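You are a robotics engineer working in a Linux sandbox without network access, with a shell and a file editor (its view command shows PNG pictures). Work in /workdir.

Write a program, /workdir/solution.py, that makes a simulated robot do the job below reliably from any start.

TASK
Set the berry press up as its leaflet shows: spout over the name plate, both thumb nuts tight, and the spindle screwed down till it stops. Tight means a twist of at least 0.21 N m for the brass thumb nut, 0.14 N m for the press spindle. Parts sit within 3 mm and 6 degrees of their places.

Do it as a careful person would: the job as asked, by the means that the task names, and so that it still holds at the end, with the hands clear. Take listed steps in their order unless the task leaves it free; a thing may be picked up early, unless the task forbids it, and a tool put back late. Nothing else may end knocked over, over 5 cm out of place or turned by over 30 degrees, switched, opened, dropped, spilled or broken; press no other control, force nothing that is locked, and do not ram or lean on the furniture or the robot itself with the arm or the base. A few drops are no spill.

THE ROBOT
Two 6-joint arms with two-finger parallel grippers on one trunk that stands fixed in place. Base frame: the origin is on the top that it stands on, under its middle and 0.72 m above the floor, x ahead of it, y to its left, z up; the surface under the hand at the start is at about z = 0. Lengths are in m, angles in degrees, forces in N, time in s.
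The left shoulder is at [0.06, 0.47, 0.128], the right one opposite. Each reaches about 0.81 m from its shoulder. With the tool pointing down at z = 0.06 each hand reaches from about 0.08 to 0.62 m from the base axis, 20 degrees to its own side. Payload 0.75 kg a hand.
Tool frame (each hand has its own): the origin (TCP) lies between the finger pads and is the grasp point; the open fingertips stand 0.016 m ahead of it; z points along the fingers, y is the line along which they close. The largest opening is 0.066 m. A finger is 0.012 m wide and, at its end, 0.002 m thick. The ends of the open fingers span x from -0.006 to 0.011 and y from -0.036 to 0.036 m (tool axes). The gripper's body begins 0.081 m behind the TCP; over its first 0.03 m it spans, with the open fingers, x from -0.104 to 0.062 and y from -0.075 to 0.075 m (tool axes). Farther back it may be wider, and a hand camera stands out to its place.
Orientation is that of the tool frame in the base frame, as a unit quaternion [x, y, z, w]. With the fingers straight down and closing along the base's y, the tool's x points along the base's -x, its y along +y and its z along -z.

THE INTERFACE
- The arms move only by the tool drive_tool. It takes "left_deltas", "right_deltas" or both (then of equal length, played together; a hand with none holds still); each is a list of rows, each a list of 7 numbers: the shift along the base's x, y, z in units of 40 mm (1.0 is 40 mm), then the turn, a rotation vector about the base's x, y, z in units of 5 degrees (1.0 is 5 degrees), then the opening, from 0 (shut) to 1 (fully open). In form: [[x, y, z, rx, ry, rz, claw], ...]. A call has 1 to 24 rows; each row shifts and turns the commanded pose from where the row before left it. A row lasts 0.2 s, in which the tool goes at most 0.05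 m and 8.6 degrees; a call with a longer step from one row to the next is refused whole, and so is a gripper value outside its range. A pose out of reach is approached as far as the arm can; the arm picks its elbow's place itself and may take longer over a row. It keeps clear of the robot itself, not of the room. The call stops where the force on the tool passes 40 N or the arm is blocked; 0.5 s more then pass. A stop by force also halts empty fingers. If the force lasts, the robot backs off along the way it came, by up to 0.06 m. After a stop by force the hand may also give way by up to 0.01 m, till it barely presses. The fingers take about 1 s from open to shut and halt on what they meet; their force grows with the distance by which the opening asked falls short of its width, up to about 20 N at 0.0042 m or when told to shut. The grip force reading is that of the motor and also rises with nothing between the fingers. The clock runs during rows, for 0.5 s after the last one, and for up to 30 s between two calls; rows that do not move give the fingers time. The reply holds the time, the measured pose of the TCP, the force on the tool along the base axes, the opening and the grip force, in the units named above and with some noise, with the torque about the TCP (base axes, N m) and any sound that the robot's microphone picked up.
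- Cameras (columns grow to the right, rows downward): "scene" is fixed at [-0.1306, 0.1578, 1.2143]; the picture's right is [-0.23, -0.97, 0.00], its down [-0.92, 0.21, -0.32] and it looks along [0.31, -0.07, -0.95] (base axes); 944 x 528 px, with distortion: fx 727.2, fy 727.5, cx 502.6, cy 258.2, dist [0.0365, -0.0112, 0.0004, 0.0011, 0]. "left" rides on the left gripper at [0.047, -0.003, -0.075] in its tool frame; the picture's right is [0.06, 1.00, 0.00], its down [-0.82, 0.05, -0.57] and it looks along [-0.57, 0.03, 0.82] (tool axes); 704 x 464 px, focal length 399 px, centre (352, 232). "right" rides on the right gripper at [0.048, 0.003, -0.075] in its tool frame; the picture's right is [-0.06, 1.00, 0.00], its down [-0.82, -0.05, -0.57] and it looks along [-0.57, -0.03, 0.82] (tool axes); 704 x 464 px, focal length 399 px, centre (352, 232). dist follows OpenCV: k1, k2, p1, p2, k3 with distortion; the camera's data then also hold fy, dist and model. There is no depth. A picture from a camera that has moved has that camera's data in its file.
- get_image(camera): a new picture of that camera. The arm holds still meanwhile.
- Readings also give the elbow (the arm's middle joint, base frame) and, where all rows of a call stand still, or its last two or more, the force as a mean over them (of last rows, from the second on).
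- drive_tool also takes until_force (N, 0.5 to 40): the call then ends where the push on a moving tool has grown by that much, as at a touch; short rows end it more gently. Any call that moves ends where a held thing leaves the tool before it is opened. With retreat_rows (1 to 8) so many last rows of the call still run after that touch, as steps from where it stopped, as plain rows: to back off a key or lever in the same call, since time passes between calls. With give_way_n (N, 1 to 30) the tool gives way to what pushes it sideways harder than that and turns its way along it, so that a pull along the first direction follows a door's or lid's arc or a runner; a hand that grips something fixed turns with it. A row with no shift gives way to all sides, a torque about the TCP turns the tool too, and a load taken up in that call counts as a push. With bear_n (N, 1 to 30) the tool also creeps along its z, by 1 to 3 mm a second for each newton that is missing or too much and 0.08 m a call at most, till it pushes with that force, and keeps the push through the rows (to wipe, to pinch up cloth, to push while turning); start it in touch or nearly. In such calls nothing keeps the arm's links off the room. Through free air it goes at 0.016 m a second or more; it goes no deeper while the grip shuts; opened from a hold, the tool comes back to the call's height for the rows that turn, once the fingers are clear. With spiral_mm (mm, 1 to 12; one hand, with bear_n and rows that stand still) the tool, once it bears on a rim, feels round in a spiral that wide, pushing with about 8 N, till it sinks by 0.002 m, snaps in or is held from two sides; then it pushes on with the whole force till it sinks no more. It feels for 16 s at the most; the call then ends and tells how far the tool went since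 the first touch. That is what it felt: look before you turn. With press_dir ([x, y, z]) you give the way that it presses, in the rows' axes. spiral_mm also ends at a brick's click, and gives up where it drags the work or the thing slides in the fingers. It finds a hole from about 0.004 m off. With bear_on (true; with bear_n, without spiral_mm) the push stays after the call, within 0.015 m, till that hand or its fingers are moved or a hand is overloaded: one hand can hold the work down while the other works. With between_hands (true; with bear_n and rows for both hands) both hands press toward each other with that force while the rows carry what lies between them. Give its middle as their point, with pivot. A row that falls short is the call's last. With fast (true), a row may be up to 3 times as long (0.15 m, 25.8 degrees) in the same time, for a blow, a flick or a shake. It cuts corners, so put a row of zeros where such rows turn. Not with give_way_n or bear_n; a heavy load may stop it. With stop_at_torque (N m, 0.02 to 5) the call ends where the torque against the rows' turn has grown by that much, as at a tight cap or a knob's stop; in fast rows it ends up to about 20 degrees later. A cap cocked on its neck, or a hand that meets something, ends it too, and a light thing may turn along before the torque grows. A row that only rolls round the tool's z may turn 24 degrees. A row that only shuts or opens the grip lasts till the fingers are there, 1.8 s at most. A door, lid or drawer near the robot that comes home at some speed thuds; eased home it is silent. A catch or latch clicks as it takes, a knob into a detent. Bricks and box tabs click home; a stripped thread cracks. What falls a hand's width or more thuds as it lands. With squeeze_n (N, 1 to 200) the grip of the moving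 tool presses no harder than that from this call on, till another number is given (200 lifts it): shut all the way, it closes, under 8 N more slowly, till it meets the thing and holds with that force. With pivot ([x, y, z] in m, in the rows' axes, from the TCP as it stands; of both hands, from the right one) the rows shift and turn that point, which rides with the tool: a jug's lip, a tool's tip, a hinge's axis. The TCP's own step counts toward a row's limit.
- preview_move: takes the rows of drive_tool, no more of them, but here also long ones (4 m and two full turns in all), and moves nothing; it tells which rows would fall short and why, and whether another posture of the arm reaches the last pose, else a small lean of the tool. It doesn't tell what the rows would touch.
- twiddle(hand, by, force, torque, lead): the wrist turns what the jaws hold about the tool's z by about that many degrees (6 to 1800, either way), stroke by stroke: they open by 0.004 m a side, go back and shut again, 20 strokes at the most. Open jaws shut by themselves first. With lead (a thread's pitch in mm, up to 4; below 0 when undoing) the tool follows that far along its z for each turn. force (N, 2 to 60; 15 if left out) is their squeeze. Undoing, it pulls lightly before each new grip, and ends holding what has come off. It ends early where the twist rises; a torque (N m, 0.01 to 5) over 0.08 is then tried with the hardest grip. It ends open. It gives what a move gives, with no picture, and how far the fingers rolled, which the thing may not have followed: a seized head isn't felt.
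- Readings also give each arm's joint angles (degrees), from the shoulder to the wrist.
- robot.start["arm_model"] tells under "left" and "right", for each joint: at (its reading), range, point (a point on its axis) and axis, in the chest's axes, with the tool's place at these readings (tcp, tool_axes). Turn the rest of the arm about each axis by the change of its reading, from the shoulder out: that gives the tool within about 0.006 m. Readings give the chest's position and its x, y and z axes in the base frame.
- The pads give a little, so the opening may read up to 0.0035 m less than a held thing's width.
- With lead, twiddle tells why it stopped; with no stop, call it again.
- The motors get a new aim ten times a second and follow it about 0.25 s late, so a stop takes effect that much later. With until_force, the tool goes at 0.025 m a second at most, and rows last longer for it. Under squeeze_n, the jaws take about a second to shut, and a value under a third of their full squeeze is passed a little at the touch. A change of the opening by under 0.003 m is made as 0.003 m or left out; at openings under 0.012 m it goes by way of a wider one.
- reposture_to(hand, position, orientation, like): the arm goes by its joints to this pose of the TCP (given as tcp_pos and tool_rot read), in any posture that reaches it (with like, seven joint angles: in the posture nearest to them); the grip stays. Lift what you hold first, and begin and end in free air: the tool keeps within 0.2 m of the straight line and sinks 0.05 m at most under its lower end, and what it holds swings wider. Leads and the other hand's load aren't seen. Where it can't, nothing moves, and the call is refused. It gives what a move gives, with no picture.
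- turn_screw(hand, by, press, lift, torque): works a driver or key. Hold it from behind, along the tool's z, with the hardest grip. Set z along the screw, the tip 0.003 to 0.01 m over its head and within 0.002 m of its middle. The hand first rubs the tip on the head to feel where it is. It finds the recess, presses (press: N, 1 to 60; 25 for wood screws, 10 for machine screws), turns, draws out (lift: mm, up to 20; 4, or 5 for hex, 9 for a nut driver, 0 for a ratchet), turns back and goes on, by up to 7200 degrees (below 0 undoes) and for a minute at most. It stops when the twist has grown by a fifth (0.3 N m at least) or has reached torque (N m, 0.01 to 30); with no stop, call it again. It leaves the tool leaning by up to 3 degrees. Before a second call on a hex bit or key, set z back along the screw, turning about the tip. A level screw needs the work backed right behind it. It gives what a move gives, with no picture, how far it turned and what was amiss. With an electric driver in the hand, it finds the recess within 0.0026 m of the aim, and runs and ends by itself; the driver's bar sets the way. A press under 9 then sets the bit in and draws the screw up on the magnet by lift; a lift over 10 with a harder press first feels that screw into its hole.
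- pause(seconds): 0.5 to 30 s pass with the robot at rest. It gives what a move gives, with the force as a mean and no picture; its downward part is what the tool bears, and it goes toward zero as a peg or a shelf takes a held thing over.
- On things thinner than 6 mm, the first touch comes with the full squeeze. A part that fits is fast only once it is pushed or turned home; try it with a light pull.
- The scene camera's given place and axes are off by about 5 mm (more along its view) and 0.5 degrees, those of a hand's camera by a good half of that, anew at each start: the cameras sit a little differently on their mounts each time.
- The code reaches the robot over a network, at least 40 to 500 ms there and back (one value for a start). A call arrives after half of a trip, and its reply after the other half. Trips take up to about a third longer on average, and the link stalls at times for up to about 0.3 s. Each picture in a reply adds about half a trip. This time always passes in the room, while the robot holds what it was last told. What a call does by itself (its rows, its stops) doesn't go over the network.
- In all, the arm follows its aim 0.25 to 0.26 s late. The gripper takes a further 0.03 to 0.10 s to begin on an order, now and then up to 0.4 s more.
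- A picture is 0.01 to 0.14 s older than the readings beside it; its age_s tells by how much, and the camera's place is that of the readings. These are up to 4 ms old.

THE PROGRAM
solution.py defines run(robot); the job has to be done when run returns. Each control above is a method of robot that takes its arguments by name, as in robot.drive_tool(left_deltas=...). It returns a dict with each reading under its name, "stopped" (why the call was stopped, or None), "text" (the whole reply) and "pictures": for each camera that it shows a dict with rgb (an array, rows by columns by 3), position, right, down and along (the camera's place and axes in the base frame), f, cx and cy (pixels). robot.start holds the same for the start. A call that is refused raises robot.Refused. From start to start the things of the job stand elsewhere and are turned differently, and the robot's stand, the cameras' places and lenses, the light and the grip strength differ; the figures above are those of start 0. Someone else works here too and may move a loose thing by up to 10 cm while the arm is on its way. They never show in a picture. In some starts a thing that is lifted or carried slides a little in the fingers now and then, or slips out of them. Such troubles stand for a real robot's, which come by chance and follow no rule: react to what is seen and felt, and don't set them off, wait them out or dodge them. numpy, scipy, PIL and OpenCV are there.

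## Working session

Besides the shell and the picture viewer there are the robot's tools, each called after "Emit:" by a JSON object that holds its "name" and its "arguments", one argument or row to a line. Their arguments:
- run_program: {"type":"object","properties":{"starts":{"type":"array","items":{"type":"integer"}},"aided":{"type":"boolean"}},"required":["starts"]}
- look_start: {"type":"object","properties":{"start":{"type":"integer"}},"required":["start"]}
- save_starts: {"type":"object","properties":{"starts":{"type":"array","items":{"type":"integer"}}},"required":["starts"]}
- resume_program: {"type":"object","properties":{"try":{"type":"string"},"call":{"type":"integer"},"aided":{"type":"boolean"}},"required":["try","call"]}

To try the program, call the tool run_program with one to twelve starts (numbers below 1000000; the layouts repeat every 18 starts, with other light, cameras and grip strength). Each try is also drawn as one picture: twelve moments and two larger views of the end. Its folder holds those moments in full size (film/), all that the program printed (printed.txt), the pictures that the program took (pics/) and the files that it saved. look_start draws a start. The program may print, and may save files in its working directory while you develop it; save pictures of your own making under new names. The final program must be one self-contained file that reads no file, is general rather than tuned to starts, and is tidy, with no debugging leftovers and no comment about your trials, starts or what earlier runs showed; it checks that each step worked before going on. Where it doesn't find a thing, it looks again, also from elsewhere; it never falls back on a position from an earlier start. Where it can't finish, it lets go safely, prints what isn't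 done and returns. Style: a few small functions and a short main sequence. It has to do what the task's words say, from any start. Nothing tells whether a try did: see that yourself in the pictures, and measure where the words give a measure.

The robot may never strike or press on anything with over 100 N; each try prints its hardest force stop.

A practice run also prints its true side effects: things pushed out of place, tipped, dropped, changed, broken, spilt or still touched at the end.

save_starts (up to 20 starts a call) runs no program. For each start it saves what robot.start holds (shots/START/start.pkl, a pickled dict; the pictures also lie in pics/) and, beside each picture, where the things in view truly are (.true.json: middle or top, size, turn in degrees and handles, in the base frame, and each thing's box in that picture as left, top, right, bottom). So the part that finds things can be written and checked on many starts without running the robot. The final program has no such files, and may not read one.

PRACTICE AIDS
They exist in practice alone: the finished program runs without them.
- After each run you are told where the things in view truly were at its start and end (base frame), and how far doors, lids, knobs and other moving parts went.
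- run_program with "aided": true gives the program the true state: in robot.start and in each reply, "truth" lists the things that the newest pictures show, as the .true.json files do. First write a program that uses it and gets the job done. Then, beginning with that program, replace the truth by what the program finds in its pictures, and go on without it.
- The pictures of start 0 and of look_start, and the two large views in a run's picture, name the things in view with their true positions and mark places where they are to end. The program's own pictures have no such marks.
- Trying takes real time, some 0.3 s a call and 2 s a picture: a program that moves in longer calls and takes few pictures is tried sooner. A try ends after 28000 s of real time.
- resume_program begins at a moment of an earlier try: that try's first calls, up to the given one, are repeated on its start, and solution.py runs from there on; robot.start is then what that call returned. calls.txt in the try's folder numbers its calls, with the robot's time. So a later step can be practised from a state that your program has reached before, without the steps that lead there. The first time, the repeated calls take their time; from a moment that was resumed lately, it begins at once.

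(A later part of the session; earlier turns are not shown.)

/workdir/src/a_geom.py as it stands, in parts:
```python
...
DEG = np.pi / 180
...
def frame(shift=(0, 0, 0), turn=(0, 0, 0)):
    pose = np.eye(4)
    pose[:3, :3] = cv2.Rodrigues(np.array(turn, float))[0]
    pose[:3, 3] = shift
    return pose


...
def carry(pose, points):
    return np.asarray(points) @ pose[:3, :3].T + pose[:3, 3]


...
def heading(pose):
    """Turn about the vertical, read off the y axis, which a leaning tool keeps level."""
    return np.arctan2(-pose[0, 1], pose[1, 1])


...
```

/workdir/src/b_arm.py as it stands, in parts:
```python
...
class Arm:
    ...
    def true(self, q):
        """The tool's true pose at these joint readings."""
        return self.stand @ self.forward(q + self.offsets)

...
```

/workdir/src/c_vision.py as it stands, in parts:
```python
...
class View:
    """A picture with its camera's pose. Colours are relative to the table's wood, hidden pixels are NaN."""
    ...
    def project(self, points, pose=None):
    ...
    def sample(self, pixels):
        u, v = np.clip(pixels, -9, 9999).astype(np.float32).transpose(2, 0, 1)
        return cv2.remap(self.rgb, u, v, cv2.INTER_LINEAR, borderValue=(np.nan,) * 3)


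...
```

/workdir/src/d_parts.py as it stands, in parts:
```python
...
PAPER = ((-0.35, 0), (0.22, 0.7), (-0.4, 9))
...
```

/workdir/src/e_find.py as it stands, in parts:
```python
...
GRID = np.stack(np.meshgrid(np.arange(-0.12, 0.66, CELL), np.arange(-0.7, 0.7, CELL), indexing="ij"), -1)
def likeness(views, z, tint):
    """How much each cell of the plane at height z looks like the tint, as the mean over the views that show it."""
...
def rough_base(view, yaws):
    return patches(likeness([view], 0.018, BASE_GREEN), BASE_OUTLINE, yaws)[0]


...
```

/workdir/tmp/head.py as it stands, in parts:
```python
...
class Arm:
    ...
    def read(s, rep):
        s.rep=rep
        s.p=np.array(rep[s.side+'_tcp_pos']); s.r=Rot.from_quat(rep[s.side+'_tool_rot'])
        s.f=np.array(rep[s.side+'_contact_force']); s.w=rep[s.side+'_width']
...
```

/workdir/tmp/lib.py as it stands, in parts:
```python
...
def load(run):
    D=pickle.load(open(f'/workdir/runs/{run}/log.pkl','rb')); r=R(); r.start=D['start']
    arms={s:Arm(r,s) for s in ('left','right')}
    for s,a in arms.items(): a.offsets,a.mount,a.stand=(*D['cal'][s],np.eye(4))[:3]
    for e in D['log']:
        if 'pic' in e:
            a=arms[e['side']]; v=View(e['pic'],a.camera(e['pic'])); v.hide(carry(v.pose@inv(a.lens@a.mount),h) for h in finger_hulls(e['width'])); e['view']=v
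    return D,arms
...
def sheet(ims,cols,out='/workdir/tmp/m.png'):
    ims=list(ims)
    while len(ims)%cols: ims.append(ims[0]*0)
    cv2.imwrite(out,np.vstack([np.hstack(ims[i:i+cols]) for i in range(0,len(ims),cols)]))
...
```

```bash
cd /workdir && cat src/c_vision.py src/d_parts.py src/e_find.py
```

```text
# ---------------------------------------------------------------- pictures

def camera_pose(picture):
    axes = np.c_[picture["right"], picture["down"], picture["along"]]
    return frame(picture["position"], Rotation.from_matrix(axes).as_rotvec())


class View:
    """A picture with its camera's pose. Colours are relative to the table's wood, hidden pixels are NaN."""

    def __init__(self, picture, pose=None):
        self.picture = picture
        self.pose = camera_pose(picture) if pose is None else pose
        rgb = picture["rgb"].astype(np.float32) + 4
        some = rgb[::4, ::4].reshape(-1, 3)
        red, green, blue = some.T
        woody = (red > 90) & (green > 0.68 * red) & (green < 0.97 * red) & (blue < 0.82 * green) & (blue > 0.35 * green)
        self.rgb = rgb / np.median(some[woody] if woody.sum() > 100 else some, axis=0)

    def project(self, points, pose=None):
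        pose, picture = self.pose if pose is None else pose, self.picture
        local = (points - pose[:3, 3]) @ pose[:3, :3]
        flat = local[..., :2] / np.maximum(local[..., 2:], 0.004)
        if picture.get("dist") is not None:
            square = np.minimum((flat ** 2).sum(-1, keepdims=True), 1)
            flat = flat * (1 + picture["dist"][0] * square + picture["dist"][1] * square ** 2)
        return flat * picture["f"] + (picture["cx"] - 0.5, picture["cy"] - 0.5)

    def hide(self, hulls):
        mask = np.zeros(self.rgb.shape[:2], np.uint8)
        for hull in hulls:
            cv2.fillConvexPoly(mask, cv2.convexHull(self.project(hull).round().astype(np.int32)), 1)
        self.rgb = np.where(cv2.dilate(mask, np.ones((5, 5)))[..., None], np.float32("nan"), self.rgb)
        return self

    def sample(self, pixels):
        u, v = np.clip(pixels, -9, 9999).astype(np.float32).transpose(2, 0, 1)
        return cv2.remap(self.rgb, u, v, cv2.INTER_LINEAR, borderValue=(np.nan,) * 3)


# An edge is a row of nine: its point, its direction, and the colour weights in which the side to its
# left, as the camera sees it, is higher. Weights of zero stand for any change of colour.
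ANY, LIGHT, DARK = (0, 0, 0), (0.35, 0.35, 0.35), (-0.35, -0.35, -0.35)
GREEN, GREY, RED = (-1, 1, 0), (-0.6, 0, 0.6), (1, -1, 0)
WHITE, BROWN, BRASS = (0, 0, 0.7), (0.3, -0.8, -0.2), (0.2, 0, -1)


def line(start, end, count, colour=ANY):
    along = np.subtract(end, start)
    points = start + np.outer((np.arange(count) + 0.5) / count, along)
    return np.c_[points, np.tile([*along / norm(along), *colour], (count, 1))]


def arc(radius, z, count, colour=ANY, middle=0.0, half=np.pi, centre=(0, 0)):
    a = middle + half * ((2 * np.arange(count) + 1) / count - 1)
    return np.c_[centre[0] + radius * np.cos(a), centre[1] + radius * np.sin(a), np.full(count, z),
                 -np.sin(a), np.cos(a), np.tile([0, *colour], (count, 1))]


def bearing(eye, centre=(0, 0)):
    return np.arctan2(eye[1] - centre[1], eye[0] - centre[0])


def near_arc(radius, z, eye, count, colour=ANY, half=1.2):
    return arc(radius, z, count, colour, bearing(eye), half)


def far_arc(radius, z, eye, count, colour=ANY, half=1.6):
    return arc(radius, z, count, colour, bearing(eye) + np.pi, half)


def flanks(radius, low, high, eye, count, colour=ANY, centre=(0, 0)):
    """The two outlines of an upright cylinder."""
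    half = np.arccos(min(radius / norm(eye[:2] - centre), 1))
    right, left = (centre + radius * np.array([np.cos(a), np.sin(a)]) for a in bearing(eye, centre) + np.array([half, -half]))
    return np.r_[line((*right, low), (*right, high), count, colour), line((*left, high), (*left, low), count, colour)]


def prism(outline, low, high, eye, spacing, colour=ANY, inner=False):
    """The outline of an upright prism; with inner, also the top edges of the faces toward the eye."""
    edges = []
    for a, b in zip(outline, np.roll(outline, -1, axis=0)):
        count = int(norm(b - a) / spacing) + 1
        seen = (b[1] - a[1]) * (eye[0] - a[0]) > (b[0] - a[0]) * (eye[1] - a[1])
        edges.append(line((*a, low if seen else high), (*b, low if seen else high), count, colour))
        if seen and inner:
            edges.append(line((*a, high), (*b, high), count))
    return np.vstack(edges)


def contrast(view, pose, edges, reach):
    """Each edge's pixel and normal, and the strength of its colour step at offsets along that normal."""
    pixels = view.project(carry(pose, edges[:, :3]))
    along = view.project(carry(pose, edges[:, :3] + 1e-4 * edges[:, 3:6])) - pixels
    along /= norm(along, axis=1, keepdims=True) + 1e-12
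    normals = np.c_[-along[:, 1], along[:, 0]]
    offsets = np.arange(-reach - 2.5, reach + 2.6, 0.5)
    across = pixels[:, None] + offsets[:, None] * normals[:, None]
    profile = np.mean([view.sample(across + k * along[:, None]) for k in (-1, 0, 1)], axis=0)
    fall = -gaussian_filter1d(profile, 1.6, axis=1, order=1, truncate=3)[:, 5:-5]
    level = 0.4 + 0.6 * gaussian_filter1d(profile.mean(-1), 1.6, axis=1, truncate=3)[:, 5:-5]
    strength = np.where(edges[:, 6:].any(1)[:, None], (fall * edges[:, None, 6:]).sum(-1), 0.5 * norm(fall, axis=-1))
    return pixels, normals, offsets[5:-5], strength / level


def match(view, pose, edges, reach):
    """The edges found within reach (pixels): their model points, pixels and normals, and how many were in sight."""
    pixels, normals, offsets, strength = contrast(view, pose, edges, reach)
    in_sight = np.isfinite(strength[:, abs(offsets) < 1.1]).all(1)
    before, here, after = strength[:, :-2], strength[:, 1:-1], strength[:, 2:]
    peaks = np.where((here >= before) & (here > after), np.minimum(here, 0.06 + 0.1 * here), 0)
    best = np.arange(len(edges)), np.argmax(peaks * np.exp(-0.7 * (offsets[1:-1] / reach) ** 2), axis=1)
    found = in_sight & (peaks[best] > 0.008)
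    before, here, after = before[best][found], here[best][found], after[best][found]
    shift = offsets[1:-1][best[1]][found] + 0.25 * (after - before) / (2 * here - before - after)
    return edges[found, :3], pixels[found] + shift[:, None] * normals[found], normals[found], in_sight.sum()


def misfit(view, pose, matched, camera=None):
    points, pixels, normals, _ = matched
    return ((view.project(carry(pose, points), camera) - pixels) * normals).sum(1)


# ---------------------------------------------------------------- the kit
# Each part's frame stands at the middle of its foot. The base's x points away from the name plate.

BASE_OUTLINE = np.array([(0.075, -0.109), (0.075, 0.109), (-0.03, 0.109), (-0.075, 0.05), (-0.075, -0.05), (-0.03, -0.109)])
BASE_TOP, ROD_TOP, ROD_Y, ROD_RADIUS = 0.0215, 0.168, 0.088, 0.0039


def rod_edges(eye):
    return np.vstack([edges for rod in ((0, ROD_Y), (0, -ROD_Y)) for edges in (
        flanks(ROD_RADIUS, ROD_TOP - 0.014, ROD_TOP - 0.003, eye, 6, GREY, rod),
        arc(0.003, ROD_TOP, 4, GREY, bearing(eye, rod) + np.pi, 0.5, rod))])


def base_edges(eye):
    outline = prism(BASE_OUTLINE, 0, BASE_TOP, eye, 0.007, GREEN)
    name_plate = (outline[:, 0] < -0.074) & (outline[:, 2] == 0)
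    return np.r_[outline[~name_plate], near_arc(0.0716, 0.028, eye, 16, LIGHT), rod_edges(eye)]


def pan_edges(eye):
    root, mouth = np.array([(-0.072, 0, 0.0137), (-0.095, 0, 0.0128)])
    side = np.cross(mouth - root, eye - root)
    side *= 0.0055 / norm(side)
    spout = np.r_[line(root + side, mouth + side, 9, WHITE), line(mouth - side, root - side, 9, WHITE)]
    return np.r_[arc(0.0665, 0.027, 48, WHITE), near_arc(0.061, 0.003, eye, 10, ANY, 0.7), spout]


def drum_edges(eye):
    ends = [carry(spin(slat * 20 * DEG), [(0.046, side * 0.0068, 0.075), (0.05, side * 0.0068, 0.075)][::-side])
            for slat in range(18) for side in (-1, 1)]
    rims = [line(*carry(spin(slat * 20 * DEG), [(0.0447, -0.006, 0.075), (0.0447, 0.006, 0.075)]), 3, DARK) for slat in range(18)]
    hoops = [near_arc(0.0522, z, eye, 12, ANY, 0.7) for z in (0.067, 0.0585, 0.0155, 0.0095)]
    return np.vstack([line(*end, 1, LIGHT) for end in ends] + rims + hoops + [far_arc(0.0512, 0.075, eye, 24)])


def plate_edges(eye):
    return np.r_[far_arc(0.0435, 0.0098, eye, 30, BROWN), near_arc(0.0435, 0, eye, 20, BROWN),
                 near_arc(0.0435, 0.0098, eye, 16, LIGHT, 1.0), near_arc(0.0108, 0.0098, eye, 8, DARK)]


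def block_edges(eye):
    steel, wood = oblong(0.014, 0.014), oblong(0.021, 0.021)
    return np.r_[prism(steel, 0.04, 0.04, eye, 0.003, GREY), prism(wood, 0, 0.0392, eye, 0.005, inner=True)]


def column_edges(eye):
    return np.r_[flanks(0.0098, 0.004, 0.108, eye, 18), near_arc(0.0098, 0.0003, eye, 10, ANY, 1.1),
                 arc(0.0044, 0.112, 14 * (eye[2] > 0.14), DARK), far_arc(0.0095, 0.112, eye, 8 * (eye[2] > 0.12), ANY, 1.2)]


def yoke_edges(eye):
    holes = [arc(0.0046, 0.016, 12, DARK, centre=(0, y)) for y in (-ROD_Y, ROD_Y)]
    return np.vstack([prism(oblong(0.015, 0.104), 0, 0.016, eye, 0.007, RED, inner=True), *holes])


def nut_edges(eye):
    return np.r_[far_arc(0.0143, 0.015, eye, 24, BRASS, 1.4), arc(0.0041, 0.015, 14, DARK),
                 near_arc(0.0146, 0.004, eye, 14, BRASS), flanks(0.0146, 0.005, 0.013, eye, 4, BRASS)]


def spindle_edges(eye):
    lobes = circle(0.0238 + 0.0016 * np.cos(8 * np.linspace(0, 2 * np.pi, 48, endpoint=False)), 48)
    return prism(lobes, 0.073, 0.085, eye, 1, DARK)


# A tint gives the ranges of red over green, blue over green, and green, as logarithms relative to the wood.
ALL = (-9, 9)
BASE_GREEN, HOLDER_BLUE = ((-9, -0.35), (-9, 0.62), ALL), ((-9, -0.3), (0.62, 9), ALL)
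PAPER = ((-0.35, 0), (0.22, 0.7), (-0.4, 9))


PAD = np.array([0.003, 0, 0.005])  # the middle of the fingers' hold, in the tool frame


def pinch(point, lean_deg, yaw=0.0, roll=0.0):
    return frame(point, (0, 0, yaw)) @ frame(turn=(roll, 0, 0)) @ tool((0, 0, 0), 0, lean_deg * DEG) @ frame(-PAD)


def wall_grips(radius, z, slope, angles_deg):
    return [spin(angle * DEG) @ pinch((radius, 0, z), lean, side * np.pi / 2, side * slope)
            for angle in angles_deg for side in (-1, 1) for lean in (15, 25, 35)]


@dataclass(eq=False)
class Part:
    name: str
    edges: Callable
    tint: tuple
    face: np.ndarray  # the outline of the patch that has this tint
    face_z: float
    period: float  # it looks the same when turned by this
    posts: list  # upright cylinders that cover it: x, y, radius, top
    grips: list  # tool poses in its frame, the preferred ones first
    width: float  # between the fingers
    entry: float  # how far above its seat it meets what guides it
    slack: float  # how far off the middle it may be there
    rest: float = 0.0  # the height of its foot as it is laid out

    @property
    def yaws(self):
        """The turns among which its own is sought."""
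        return [0] if self.period == ROUND else np.arange(0, self.period, min(self.period / 5, 5 * DEG))


ROUND = 15 * DEG
PAN = Part("pan", pan_edges, PAPER, circle(0.063), 0.02, 360 * DEG, [(0, 0, 0.067, 0.027), (-0.085, 0, 0.015, 0.02)],
           wall_grips(0.0642, 0.022, 12 * DEG, range(-150, 151, 15)), 0.003, 0.008, 0.001)
DRUM = Part("drum", drum_edges, ((0.7, 9), ALL, (-9, -1.3)), circle(0.04), 0.055, 20 * DEG, [(0, 0, 0.053, 0.075)],
            wall_grips(0.048, 0.066, 0, [0]), 0.007, 0.026, 0.001)
PLATE = Part("plate", plate_edges, ((0.15, 0.7), (-0.5, 0.2), (-1.3, -0.1)), circle(0.042), 0.01, ROUND,
             [(0, 0, 0.044, 0.01), (0, 0, 0.011, 0.036)], [pinch((0, 0, 0.027), lean) for lean in (15, 25, 35)], 0.022, 0.027, 0.0008)
BLOCK = Part("block", block_edges, ((-0.45, -0.03), (0.2, 0.9), ALL), circle(0.012), 0.04, 90 * DEG, [(0, 0, 0.028, 0.04)],
             [pinch((0, 0, 0.028), lean) for lean in (15, 25, 35)], 0.042, 0.027, 0.0008)
COLUMN = Part("column", column_edges, ((0.05, 0.9), ALL, ALL), circle(0.009), 0.112, ROUND, [(0, 0, 0.01, 0.112)],
              [pinch((0, 0, 0.095), lean) for lean in (25, 35, 45)], 0.02, 0.1465, 0.0005, 0.026)
YOKE = Part("yoke", yoke_edges, ((0.7, 9), ALL, ALL), oblong(0.015, 0.104), 0.016, 180 * DEG,
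            [(0, y, 0.02, 0.02) for y in np.linspace(-0.09, 0.09, 7)],
            [pinch((0, 0, 0.014), lean, np.pi / 2) for lean in (10, 20, 30)], 0.03, 0.0345, 0.0005)
NUT = Part("nut", nut_edges, ((-0.1, 0.7), (-9, -0.3), ALL), circle(0.013), 0.013, ROUND, [(0, 0, 0.015, 0.015)],
           [pinch((-0.002, 0, 0.0145), 0)], 0.029, 0.004, 0.0005)
SPINDLE = Part("spindle", spindle_edges, ((-0.45, 0.1), (0.1, 0.9), (-9, -0.5)), circle(0.023), 0.082, 45 * DEG,
               [(0, 0, 0.026, 0.086)], [pinch((-0.002, 0, 0.076), 0, 22.5 * DEG)], 0.047, 0.004, 0.0006, 0.004)
BASE_POSTS = [(0, 0, 0.076, 0.028), (0.022, 0.058, 0.06, 0.022), (0.022, -0.058, 0.06, 0.022),
              (0, ROD_Y, 0.005, ROD_TOP), (0, -ROD_Y, 0.005, ROD_TOP)]
HOLDER_POSTS = [(0, y, 0.04, 0.026) for y in np.linspace(-0.08, 0.08, 5)] + [(0, y, 0.005, 0.046) for y in (-0.075, -0.015, 0.015, 0.075)]


# ---------------------------------------------------------------- finding things

CELL = 0.002
GRID = np.stack(np.meshgrid(np.arange(-0.12, 0.66, CELL), np.arange(-0.7, 0.7, CELL), indexing="ij"), -1)


def likeness(views, z, tint):
    """How much each cell of the plane at height z looks like the tint, as the mean over the views that show it."""
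    plane = np.dstack([GRID, np.full(GRID.shape[:2], z)])
    red, green, blue = np.log([view.sample(view.project(plane)) for view in views]).transpose(3, 0, 1, 2)
    alike = 1
    for value, (low, high) in zip((red - green, blue - green, green), tint):
        alike = alike * np.clip(0.5 + np.minimum(value - low, high - value) / 0.12, 0, 1)
    return np.nansum(alike, axis=0) / np.maximum(np.isfinite(alike).sum(0), 1)


def stamp(outline, yaw, half):
    cells = carry(spin(yaw), np.c_[outline, 0 * outline[:, 0]])[:, 1::-1] / CELL + half
    return cv2.fillPoly(np.zeros((2 * half + 1,) * 2, np.float32), [(cells * 16).round().astype(np.int32)], 1, shift=4)


def patches(alike, outline, yaws=(0,), count=1, zone=True):
    """The poses within the zone at which a patch of this outline stands out most, each with its score."""
    scores = []
    for yaw in yaws:
        inside = stamp(outline, yaw, int(norm(outline, axis=1).max() / CELL) + 8)
        border = cv2.dilate(inside, np.ones((11, 11))) - cv2.dilate(inside, np.ones((3, 3)))
        scores.append(cv2.filter2D(np.float32(alike), -1, inside / inside.sum() - border / border.sum()))
    best, turn = np.max(scores, axis=0) * zone, np.argmax(scores, axis=0)
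    found = []
    for _ in range(count):
        cell = np.unravel_index(best.argmax(), best.shape)
        found.append((frame((*GRID[cell], 0), (0, 0, yaws[turn[cell]])), best[cell]))
        best[norm(GRID - GRID[cell], axis=-1) < 0.015 + abs(outline).max()] = -1
    return found


def evidence(edges, views, pose, reach=0.0):
    """How clearly the edges in sight show at this pose, from 0 to 1."""
    seen = [np.full(12, 0.015)]
    for view in views:
        eye = carry(inv(pose), view.pose[:3, 3])
        strength = contrast(view, pose, edges(eye), max(1, round(reach * view.picture["f"] / norm(eye))))[3]
        seen.append(strength[np.isfinite(strength).all(1)].max(1))
    return np.clip(np.concatenate(seen) / 0.035, 0, 1).mean()


def refine(edges, views, pose, about, spread, reach=0.005):
    """Fits a pose to its edges; spread is how far it may shift and turn in the frame about."""
    def moved(x):
        return about @ frame(x[:3], x[3:]) @ inv(about) @ pose

    x = np.zeros(6)
    for share in (1, 0.6, 0.35, 0.2):
        eyes = [carry(inv(moved(x)), view.pose[:3, 3]) for view in views]
        matches = [match(view, moved(x), edges(eye), max(2.5, share * reach * view.picture["f"] / norm(eye)))
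                   for view, eye in zip(views, eyes)]
        x = solve(lambda x: np.concatenate([misfit(view, moved(x), found) for view, found in zip(views, matches)]),
                  x, spread, noise=0.6 + 2.5 * share, rounds=2)
    return moved(x)


def locate(edges, views, guesses, spread, about=None):
    """Refines the most promising guesses; gives the best pose and its evidence."""
    guesses = sorted(guesses, key=lambda pose: -evidence(edges, views, pose, 0.002))[:4]
    poses = [refine(edges, views, pose, pose if about is None else about, np.array(spread)) for pose in guesses]
    return max(((pose, evidence(edges, views, pose)) for pose in poses), key=lambda found: found[1])


def around(pose, reach, step, yaws=(0,)):
    shifts = np.arange(-reach, reach + step / 2, step)
    return [frame((x, y, 0)) @ pose @ spin(yaw) for x in shifts for y in shifts for yaw in yaws]


def standing(part, views, pose, reach=0.004):
    """Fits a part that stands upright about here, turned any way."""
    spread = (0.01, 0.01, 0.0012, 0.002, 0.002, 0.1)
    pose, _ = locate(part.edges, views, around(pose, reach, 0.003), spread)
    return locate(part.edges, views, around(pose, 0, 1, part.yaws), spread)


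def search(part, views, zone):
    """The places in the zone where such a part seems to stand, the likeliest first."""
    found = []
    alike = likeness(views, part.rest + part.face_z, part.tint)
    for pose, score in patches(alike, part.face, part.yaws if part is YOKE else (0,), 6, zone):
        if score > 0.25:
            pose = raised(pose, part.rest)
            pose, clear = standing(part, sorted(views, key=lambda view: -evidence(part.edges, [view], pose, 0.004))[:3], pose)
            found.append((pose, score, clear))
    return sorted(found, key=lambda entry: -0.5 * entry[1] - entry[2])


def rough_base(view, yaws):
    return patches(likeness([view], 0.018, BASE_GREEN), BASE_OUTLINE, yaws)[0]


def fingertip_edges():
    """The outline of the open fingertips in the tool frame."""
    edges = []
    for side in (-1, 1):
        far, near, back = (np.array([x, side * y, TIP]) for x, y in ((-0.0012, 0.033), (0.0087, 0.033), (0.0087, 0.035)))
        for ends in ((far + np.outer((0.015, 0.002), (-0.165, 0, -1))), far + np.outer((0.15, 0.85), near - far),
                     back + np.outer((0.002, 0.015), (0.266, side * 0.2, -1))):
            edges.append(line(*ends[::-side], 6, DARK))
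    return np.vstack(edges)


def finger_view(views):
    """The median of a hand's pictures, in which the room is washed out and the dark fingers stay."""
    view = View(dict(views[0].picture, rgb=np.median([v.picture["rgb"] for v in views], axis=0)))
    view.rgb = np.clip(view.rgb.mean(-1, keepdims=True), 0.35, 0.5).repeat(3, axis=-1)
    return view


def calibrate(arms, views, base):
    """Fits the joint offsets, the camera mounts and the base's pose to pictures of the base and the fingertips."""
    per_arm = np.r_[np.array([1, 1, 1, 3, 3, 4]) * DEG, [0.003] * 3, [0.3 * DEG] * 3, 0.002, 0.002, 0.003, [0.35 * DEG] * 2]
    spread = np.r_[0.05, 0.05, 0.2, per_arm, per_arm]
    fingers = [finger_view([view for taker, view in views if taker is arm]) for arm in arms]

    def adopt(x):
        for arm, view, own in zip(arms, fingers, x[3:].reshape(2, -1)):
            arm.offsets, arm.mount = own[:6].copy(), frame(own[6:9], own[9:12])
            arm.stand = frame(arm.shoulder + own[12:15], (*own[15:], 0)) @ frame(-arm.shoulder)
            view.pose = arm.lens @ arm.mount
        for arm, view in views:
            view.pose = arm.camera(view.picture)
        return base @ frame((x[0], x[1], 0), (0, 0, x[2]))

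    def residuals(x):
        pose = adopt(x)
        return np.concatenate([misfit(view, pose, found) for (_, view), found in zip(views, matches)]
                              + [misfit(view, np.eye(4), found) for view, found in zip(fingers, tips)])

    x = np.zeros(len(spread))
    adopt(x)
    seen_at = [rough_base(view, heading(base) + np.arange(-12, 13, 2) * DEG)[0] for _, view in views]
    for reach in (12, 8, 5, 3, 2.5):
        matches = [match(view, pose, base_edges(carry(inv(pose), view.pose[:3, 3])), reach)
                   for (_, view), pose in zip(views, seen_at)]
        tips = [match(view, np.eye(4), fingertip_edges(), 2.5 * reach) for view in fingers]
        x = solve(residuals, x, spread, noise=reach / 4, rounds=8 if reach > 8 else 3)
        seen_at = [adopt(x)] * len(views)
    return seen_at[0], (abs(residuals(x)) < 1).sum() / sum(found[3] for found in matches + tips)
```

```bash
cd /workdir && cat dev/collect.py && cat tmp/lib.py && cat tmp/t7.py && ls runs dev tmp shots
```

```text
import pickle, json, glob
LOG=[]
def truth0(robot):
    return robot.start["truth"]

def perch(arm, swing, radial=0.2, z=0.32, lean=0):
    a = arm.inward * swing * DEG
    return tool((arm.shoulder[0] + radial*np.cos(a), arm.shoulder[1] + radial*np.sin(a), z), a, lean*DEG)

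def shot(arm, tag, **kw):
    v = arm.look()
    LOG.append(dict(side=arm.side, tag=tag, pic=v.picture, width=arm.width, reply={k:v for k,v in arm.reply.items() if k!='pictures'}, **kw))
    return v

def go(arm, goal, within=0.012):
    ok = arm.move(goal, within)
    LOG.append(dict(side=arm.side, tag='go', miss=twist(goal@inv(arm.pose))[3:], d=arm.miss(goal), ok=ok, t=arm.reply['clock']))

def run(robot):
    arms = [Arm(robot, "left"), Arm(robot, "right")]
    for arm in arms:
        go(arm, perch(arm, 0))
    r = robot.get_image(camera="scene")
    scene = r["pictures"]["scene"]; things = r["truth"]
    base, share = rough_base(View(scene), np.arange(-40, 41, 2) * DEG)
    views = []
    try:
        for arm in arms:
            for swing in ((0, 30, 60) if arm.side == 'left' else (10, 40, 70, 100)):
                go(arm, perch(arm, swing, 0.15, 0.33, -5)); v = shot(arm, 'survey')
                if swing in (60, 70): views.append((arm, v))
            for yaw, lean, dist in ((45, 20, .36), (30, 0, .30), (67, 0, .26), (150, 0, .28), (120, 0, .30), (90, 20, .36), (75, 35, .38)):
                g = arm.facing(base[:3, 3] + (0, -0.03*arm.inward, 0.06), arm.inward * yaw * DEG, lean * DEG, dist)
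                g[2, 3] = max(g[2, 3], 0.225)
                go(arm, g); views.append((arm, shot(arm, 'calib')))
            go(arm, perch(arm, 0))
        base, q = calibrate(arms, views, base)
        print('base', twist(base).round(4), q, arms[0].reply['clock'])
        for a in arms: print((a.offsets/DEG).round(2), (twist(a.mount)[:3]*1e3).round(1))
        for arm in arms:
            for t in things:
                c = np.array(t['centre'])
                if 'leaflet' in t['name'] or 'holder' in t['name'] or c[0] > 0.47 or (c[1] > 0) != (arm.side == 'left'): continue
                az = arm.azimuth(c)
                for dyaw, lean, dist in ((0, 0, .2),):
                    top = t['foot_top_z'][1]
                    g = arm.facing(np.r_[c[:2], top-0.01], az + dyaw*DEG, lean*DEG, dist)
                    g[2, 3] = max(g[2, 3], 0.19 if arm.side == 'right' else 0.13)
                    if (arm.aim(g)>JOINT_HIGH).any() or norm(g[:2,3]-arm.shoulder[:2])<0.12: continue
                    go(arm, g); shot(arm, 'close', thing=t)
            go(arm, perch(arm, 0))
    finally:
        pickle.dump(dict(log=LOG, scene=scene, things=things, base=base, cal={a.side:(a.offsets,a.mount,a.stand) for a in arms}, start=robot.start), open('log.pkl','wb'))
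import sys,pickle,time; sys.path.insert(0,'/workdir')
from solution import *
np.set_printoptions(precision=4, suppress=True, linewidth=200)
class R: pass
def load(run):
    D=pickle.load(open(f'/workdir/runs/{run}/log.pkl','rb')); r=R(); r.start=D['start']
    arms={s:Arm(r,s) for s in ('left','right')}
    for s,a in arms.items(): a.offsets,a.mount,a.stand=(*D['cal'][s],np.eye(4))[:3]
    for e in D['log']:
        if 'pic' in e:
            a=arms[e['side']]; v=View(e['pic'],a.camera(e['pic'])); v.hide(carry(v.pose@inv(a.lens@a.mount),h) for h in finger_hulls(e['width'])); e['view']=v
    return D,arms
def crop(v,centre,half,size=400,pts=None,more=None,gamma=1):
    u=v.project(np.array(centre,float)); d=norm(np.array(centre)-v.pose[:3,3]); h=half/d*v.picture['f']; k=size/(2*h)
    sg=-1 if v.picture['rgb'].shape[1]==704 else 1
    M=np.array([[sg*k,0,size/2-sg*k*u[0]],[0,sg*k,size/2-sg*k*u[1]]])
    im=cv2.warpAffine(np.ascontiguousarray(v.picture['rgb'][...,::-1]),M,(size,size),flags=cv2.INTER_CUBIC)
    if gamma!=1: im=(255*(im/255.)**gamma).astype(np.uint8)
    if pts is not None:
        for q in v.project(pts): cv2.circle(im,tuple((16*(M@np.r_[q,1])).round().astype(int)),16,(255,0,255),-1,shift=4)
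    if more is not None:
        for q in more: cv2.circle(im,tuple((16*(M@np.r_[q,1])).round().astype(int)),16,(255,255,0),-1,shift=4)
    return im
def sheet(ims,cols,out='/workdir/tmp/m.png'):
    ims=list(ims)
    while len(ims)%cols: ims.append(ims[0]*0)
    cv2.imwrite(out,np.vstack([np.hstack(ims[i:i+cols]) for i in range(0,len(ims),cols)]))
def label(im,t):
    cv2.putText(im,t,(3,14),0,.45,(255,0,0),1,cv2.LINE_AA); return im
exec(open('/workdir/tmp/lib.py').read())
import glob
P={'pan':PAN,'drum':DRUM,'plate':PLATE,'block':BLOCK,'column':COLUMN,'yoke':YOKE,'nut':NUT,'spindle':SPINDLE}
Ds={run:load(run[5:])[0] for run in sorted(glob.glob('runs/00[78]*'))}
for n in sys.argv[1:]:
  for run,D in Ds.items():
    part=P[n]; side='left' if n in('pan','drum','plate','block') else 'right'
    V=[e['view'] for e in D['log'] if e['tag']=='survey' and e['side']==side]
    T=[t for t in D['things'] if t['name'].split()[-1]==n and t['centre'][0]<.47]; t0=time.time()
    out=[]; sg=1 if side=='left' else -1; rad=norm(GRID-(.06,.47*sg),axis=-1); zone=(rad>.11)&(rad<.62)&(GRID[...,1]*sg>-.05)&(abs(GRID[...,1])<.6)
    if n=='column':
        H,hs=patches(likeness(V,.026,HOLDER_BLUE),oblong(.035,.11),np.arange(0,180,5)*DEG,1,zone)[0]; out.append(f'H{hs:.2f}')
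        zone=(abs(carry(inv(H),np.dstack([GRID,0*GRID[...,0]]))[...,:2])<(.015,.1)).all(-1)
    for pose,s,c in search(part,V,zone)[:4]:
        d=[norm(pose[:2,3]-t['centre'][:2]) for t in T]; t=T[int(np.argmin(d))]
        out.append((f"OK {min(d)*1e3:2.0f} y{wrap(heading(pose)-(t['yaw']+90)*DEG,part.period)/DEG:3.0f}" if min(d)<.03 else f"({pose[0,3]:.2f},{pose[1,3]:.2f})")+f" {s:.2f} {c:.2f}")
    print(n,run[14:],' | '.join(out),f'{time.time()-t0:.1f}s')
dev:
collect.py

runs:
002_start1
003_start0
004_start0
005_start0
005_start1
005_start15
005_start8
006_start8
007_start0
007_start15
008_start12
008_start14
008_start2
008_start5
008_start6
008_start7

shots:
0
1
10
11
12
13
14
15
16
17
2
3
4
5
6
7
8
9

tmp:
a.txt
b.txt
b0.py
b1.py
b2.py
b3.py
b4.py
b5.py
b6.py
b7.py
c1.py
cal.pkl
cal2.pkl
dims.py
fing.pkl
g.pkl
head.py
kin.py
kin2.py
kin3.py
kin4.py
lay.py
lib.py
m.png
m0.png
m15.png
m2.png
mont.py
obs_007_start0.pkl
obs_007_start15.pkl
sheet.py
sheet0.png
sheet1.png
sheet2.png
t1.py
t2.py
t3.py
t4.py
t5.py
t6.py
t7.py
vis0.py
vis1.py
```

View /workdir/start0/pics/000_scene.png

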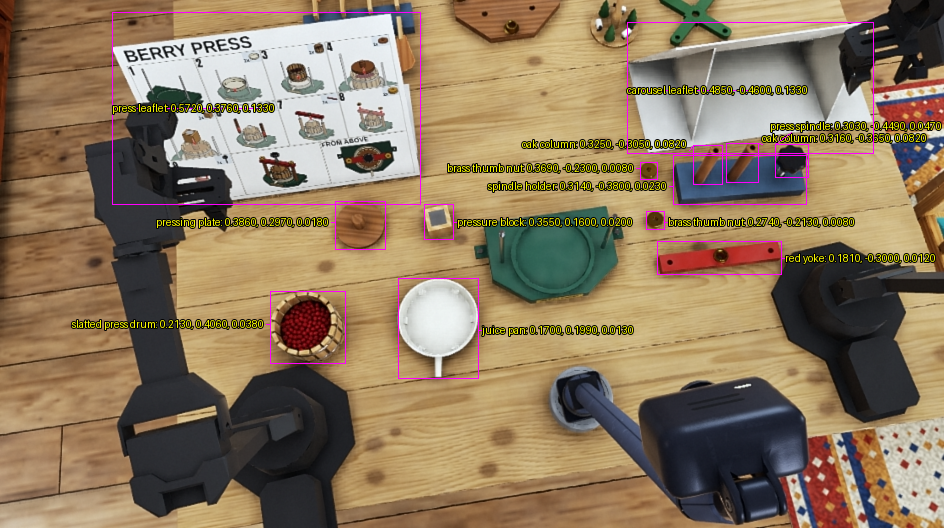

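```bash
cd /workdir && python3 -c "
import json,glob
for f in sorted(glob.glob('shots/0/pics/*scene*.true.json')):
    print(f)
    d=json.load(open(f))
    for t in (d if isinstance(d,list) else d['things']): print(t)
"; cat tmp/lay.py; ls runs/008_start2 runs/008_start2/film | head -30
```

```text
shots/0/pics/000_scene.true.json
{'name': 'juice pan', 'centre': [0.17, 0.199, 0.013], 'size': [0.134, 0.165, 0.027], 'yaw': -102.0, 'tilt': 0, 'foot_top_z': [0.0, 0.027], 'box': [398, 278, 478, 378]}
{'name': 'slatted press drum', 'centre': [0.213, 0.406, 0.038], 'size': [0.105, 0.105, 0.075], 'yaw': -96.0, 'tilt': 0, 'foot_top_z': [0.0, 0.075], 'box': [270, 291, 345, 363]}
{'name': 'pressing plate', 'centre': [0.386, 0.297, 0.018], 'size': [0.087, 0.087, 0.036], 'yaw': -108.0, 'tilt': 0, 'foot_top_z': [0.0, 0.036], 'box': [335, 201, 385, 249]}
{'name': 'pressure block', 'centre': [0.355, 0.16, 0.02], 'size': [0.042, 0.042, 0.04], 'yaw': -90.0, 'tilt': 0, 'foot_top_z': [0.0, 0.04], 'box': [424, 204, 453, 239]}
{'name': 'red yoke', 'centre': [0.181, -0.3, 0.012], 'size': [0.208, 0.03, 0.024], 'yaw': -96.0, 'tilt': 0, 'foot_top_z': [0.0, 0.024], 'box': [657, 241, 781, 274]}
{'name': 'oak column', 'centre': [0.325, -0.305, 0.082], 'size': [0.02, 0.02, 0.112], 'yaw': -99.0, 'tilt': 0, 'foot_top_z': [0.026, 0.138], 'box': [693, 145, 722, 184]}
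{'name': 'oak column', 'centre': [0.316, -0.365, 0.082], 'size': [0.02, 0.02, 0.112], 'yaw': -99.0, 'tilt': 0, 'foot_top_z': [0.026, 0.138], 'box': [726, 143, 758, 182]}
{'name': 'press spindle', 'centre': [0.303, -0.449, 0.047], 'size': [0.051, 0.051, 0.086], 'yaw': -99.0, 'tilt': 0, 'foot_top_z': [0.004, 0.09], 'box': [775, 144, 808, 177]}
{'name': 'brass thumb nut', 'centre': [0.274, -0.213, 0.008], 'size': [0.03, 0.03, 0.015], 'yaw': -94.0, 'tilt': 0, 'foot_top_z': [0.0, 0.015], 'box': [646, 211, 664, 229]}
{'name': 'brass thumb nut', 'centre': [0.369, -0.23, 0.008], 'size': [0.03, 0.03, 0.015], 'yaw': -120.0, 'tilt': 0, 'foot_top_z': [0.0, 0.015], 'box': [640, 162, 657, 179]}
{'name': 'carousel leaflet', 'centre': [0.485, -0.46, 0.133], 'size': [0.42, 0.193, 0.265], 'yaw': 85.0, 'tilt': 0, 'foot_top_z': [0.0, 0.265], 'box': [627, 22, 873, 153]}
{'name': 'spindle holder', 'centre': [0.314, -0.38, 0.023], 'size': [0.22, 0.07, 0.046], 'yaw': -99.0, 'tilt': 0, 'foot_top_z': [0.0, 0.046], 'box': [673, 155, 806, 204]}
{'name': 'press leaflet', 'centre': [0.572, 0.376, 0.133], 'size': [0.42, 0.193, 0.265], 'yaw': -95.0, 'tilt': 0, 'foot_top_z': [0.0, 0.265], 'box': [112, 12, 420, 204]}
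import sys,pickle,json,glob; sys.path.insert(0,'.')
from solution import *
ims=[]
for s in range(18):
    st=pickle.load(open(f'shots/{s}/start.pkl','rb'))
    v=View(st['pictures']['scene']); base,sh=rough_base(v,np.arange(-40,41,2)*DEG)
    im=np.nan_to_num(np.exp(top_view(v,0.0)))*np.array([190,160,100]); im=np.clip(im,0,255).astype(np.uint8)[...,::-1].copy()
    T={}
    for f in glob.glob(f'shots/{s}/pics/*.true.json'):
        for t in json.load(open(f))['things']: T[t['name']+str(t['centre'])]=t
    def px(p): return (int((p[1]+.7)/.002),int((p[0]+.12)/.002))
    for t in T.values():
        c=t['centre'];z=t['size']; P=carry(frame(c,(0,0,t['yaw']*DEG)),np.array([[1,1,0],[1,-1,0],[-1,-1,0],[-1,1,0]])*np.array(z)/2)
        cv2.polylines(im,[np.array([px(p) for p in P])],True,(255,0,255),1)
    cv2.drawMarker(im,px((0,0)),(0,255,0)); cv2.drawMarker(im,px((.06,.47)),(0,255,0)); cv2.drawMarker(im,px((.06,-.47)),(0,255,0))
    im=cv2.rotate(im,cv2.ROTATE_180); cv2.putText(im,f'{s} {twist(base)[[0,1]].round(3)}',(5,20),0,.6,(255,0,0),2); ims.append(cv2.resize(im,None,fx=.9,fy=.9))
cv2.imwrite('tmp/m.png',np.vstack([np.hstack(ims[i:i+3]) for i in range(0,18,3)]))
runs/008_start2:
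calls.txt
film
film.png
log.pkl
pics
printed.txt
solution.py

runs/008_start2/film:
00_0s.png
01_7s.png
02_15s.png
03_28s.png
04_41s.png
05_55s.png
06_61s.png
07_72s.png
08_89s.png
09_102s.png
10_110s.png
11_120s.png
```

```bash
cd /workdir && cat > tmp/t8.py <<'E'
exec(open('/workdir/tmp/lib.py').read())
import glob
ims=[]
for run in sorted(glob.glob('runs/00[78]*')):
    D=load(run[5:])[0]
    V=[e['view'] for e in D['log'] if e['tag']=='survey' and e['side']=='right']
    VL=[e['view'] for e in D['log'] if e['tag']=='survey' and e['side']=='left']
    t=[t for t in D['things'] if 'holder' in t['name']][0]
    P=carry(frame((*t['centre'][:2],.026),(0,0,t['yaw']*DEG)),[[x,y,0] for x in (-.1,-.045,.03,.1) for y in(-.025,.025)])[None]
    c=np.log(np.concatenate([v.sample(v.project(P))[0] for v in V]))
    B=carry(D['base'],[[.05,y,.022] for y in (-.09,-.07,.07,.09)])[None]
    b=np.log(np.concatenate([e['view'].sample(e['view'].project(B))[0] for e in D['log'] if e['tag']=='calib']))
    f=lambda c:np.nanpercentile(np.c_[c[:,0]-c[:,1],c[:,2]-c[:,1],c[:,1]],[25,75],axis=0).T.round(2).tolist()
    print(run[5:],'holder',f(c),'base',f(b))
    a=np.where(GRID[...,1]<0,likeness(V,0,PAPER),likeness(VL,0,PAPER))
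    im=np.repeat((a*255).astype(np.uint8)[...,None],3,2).copy()
    px=lambda p:(int((p[1]+.7)/.002),int((p[0]+.12)/.002))
    for t in D['things']:
        Q=carry(frame(t['centre'],(0,0,t['yaw']*DEG)),np.array([[1,1,0],[1,-1,0],[-1,-1,0],[-1,1,0]])*np.array(t['size'])/2)
        cv2.polylines(im,[np.array([px(p) for p in Q])],True,(255,0,255),1)
    ims.append(cv2.rotate(im,cv2.ROTATE_180))
sheet(ims,2)
for s in range(18):
    st=pickle.load(open(f'shots/{s}/start.pkl','rb'))
    b,sc=rough_base(View(st['pictures']['scene']),np.arange(-40,41,2)*DEG); print(s,b[:2,3],round(heading(b)/DEG),round(float(sc),2),end=' | ')
E
python3 tmp/t8.py 2>&1 | grep -v Warn
```

```text
007_start0 holder [[-0.49, -0.26], [0.47, 0.68], [-0.6, -0.46]] base [[-0.79, -0.73], [0.22, 0.24], [-0.45, -0.38]]
007_start15 holder [[-0.44, -0.41], [0.61, 0.63], [-0.53, -0.43]] base [[-0.7, -0.53], [0.19, 0.22], [-0.41, -0.27]]
008_start12 holder [[-0.37, -0.35], [0.57, 0.59], [-0.54, -0.42]] base [[-0.59, -0.54], [0.17, 0.21], [-0.33, -0.25]]
008_start14 holder [[-0.45, -0.43], [0.62, 0.63], [-0.61, -0.49]] base [[-0.73, -0.65], [0.19, 0.22], [-0.4, -0.33]]
008_start2 holder [[-0.43, -0.39], [0.58, 0.62], [-0.53, -0.43]] base [[-0.7, -0.57], [0.18, 0.21], [-0.37, -0.28]]
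008_start5 holder [[-0.45, -0.44], [0.59, 0.64], [-0.52, -0.43]] base [[-0.71, -0.64], [0.2, 0.22], [-0.4, -0.33]]
008_start6 holder [[-0.49, -0.45], [0.64, 0.67], [-0.57, -0.48]] base [[-0.75, -0.67], [0.21, 0.25], [-0.43, -0.34]]
008_start7 holder [[-0.43, -0.38], [0.58, 0.6], [-0.52, -0.43]] base [[-0.7, -0.63], [0.18, 0.2], [-0.36, -0.29]]
0 [ 0.25 -0.02] -4 0.93 | 1 [0.274 0.016] 8 0.77 | 2 [ 0.268 -0.03 ] -10 0.92 | 3 [0.244 0.006] -2 0.69 | 4 [0.236 0.004] -12 0.92 | 5 [0.268 0.   ] -4 0.86 | 6 [0.272 0.01 ] -8 0.91 | 7 [ 0.254 -0.004] 0 0.89 | 8 [ 0.254 -0.004] -8 0.92 | 9 [ 0.226 -0.044] -14 0.93 | 10 [0.252 0.014] -10 0.92 | 11 [ 0.256 -0.046] -12 0.93 | 12 [0.254 0.018] 2 0.92 | 13 [0.25  0.016] -2 0.76 | 14 [0.256 0.014] 0 0.92 | 15 [ 0.188 -0.028] -14 0.89 | 16 [ 0.238 -0.036] -10 0.93 | 17 [ 0.26  -0.008] -6 0.91 | 
```

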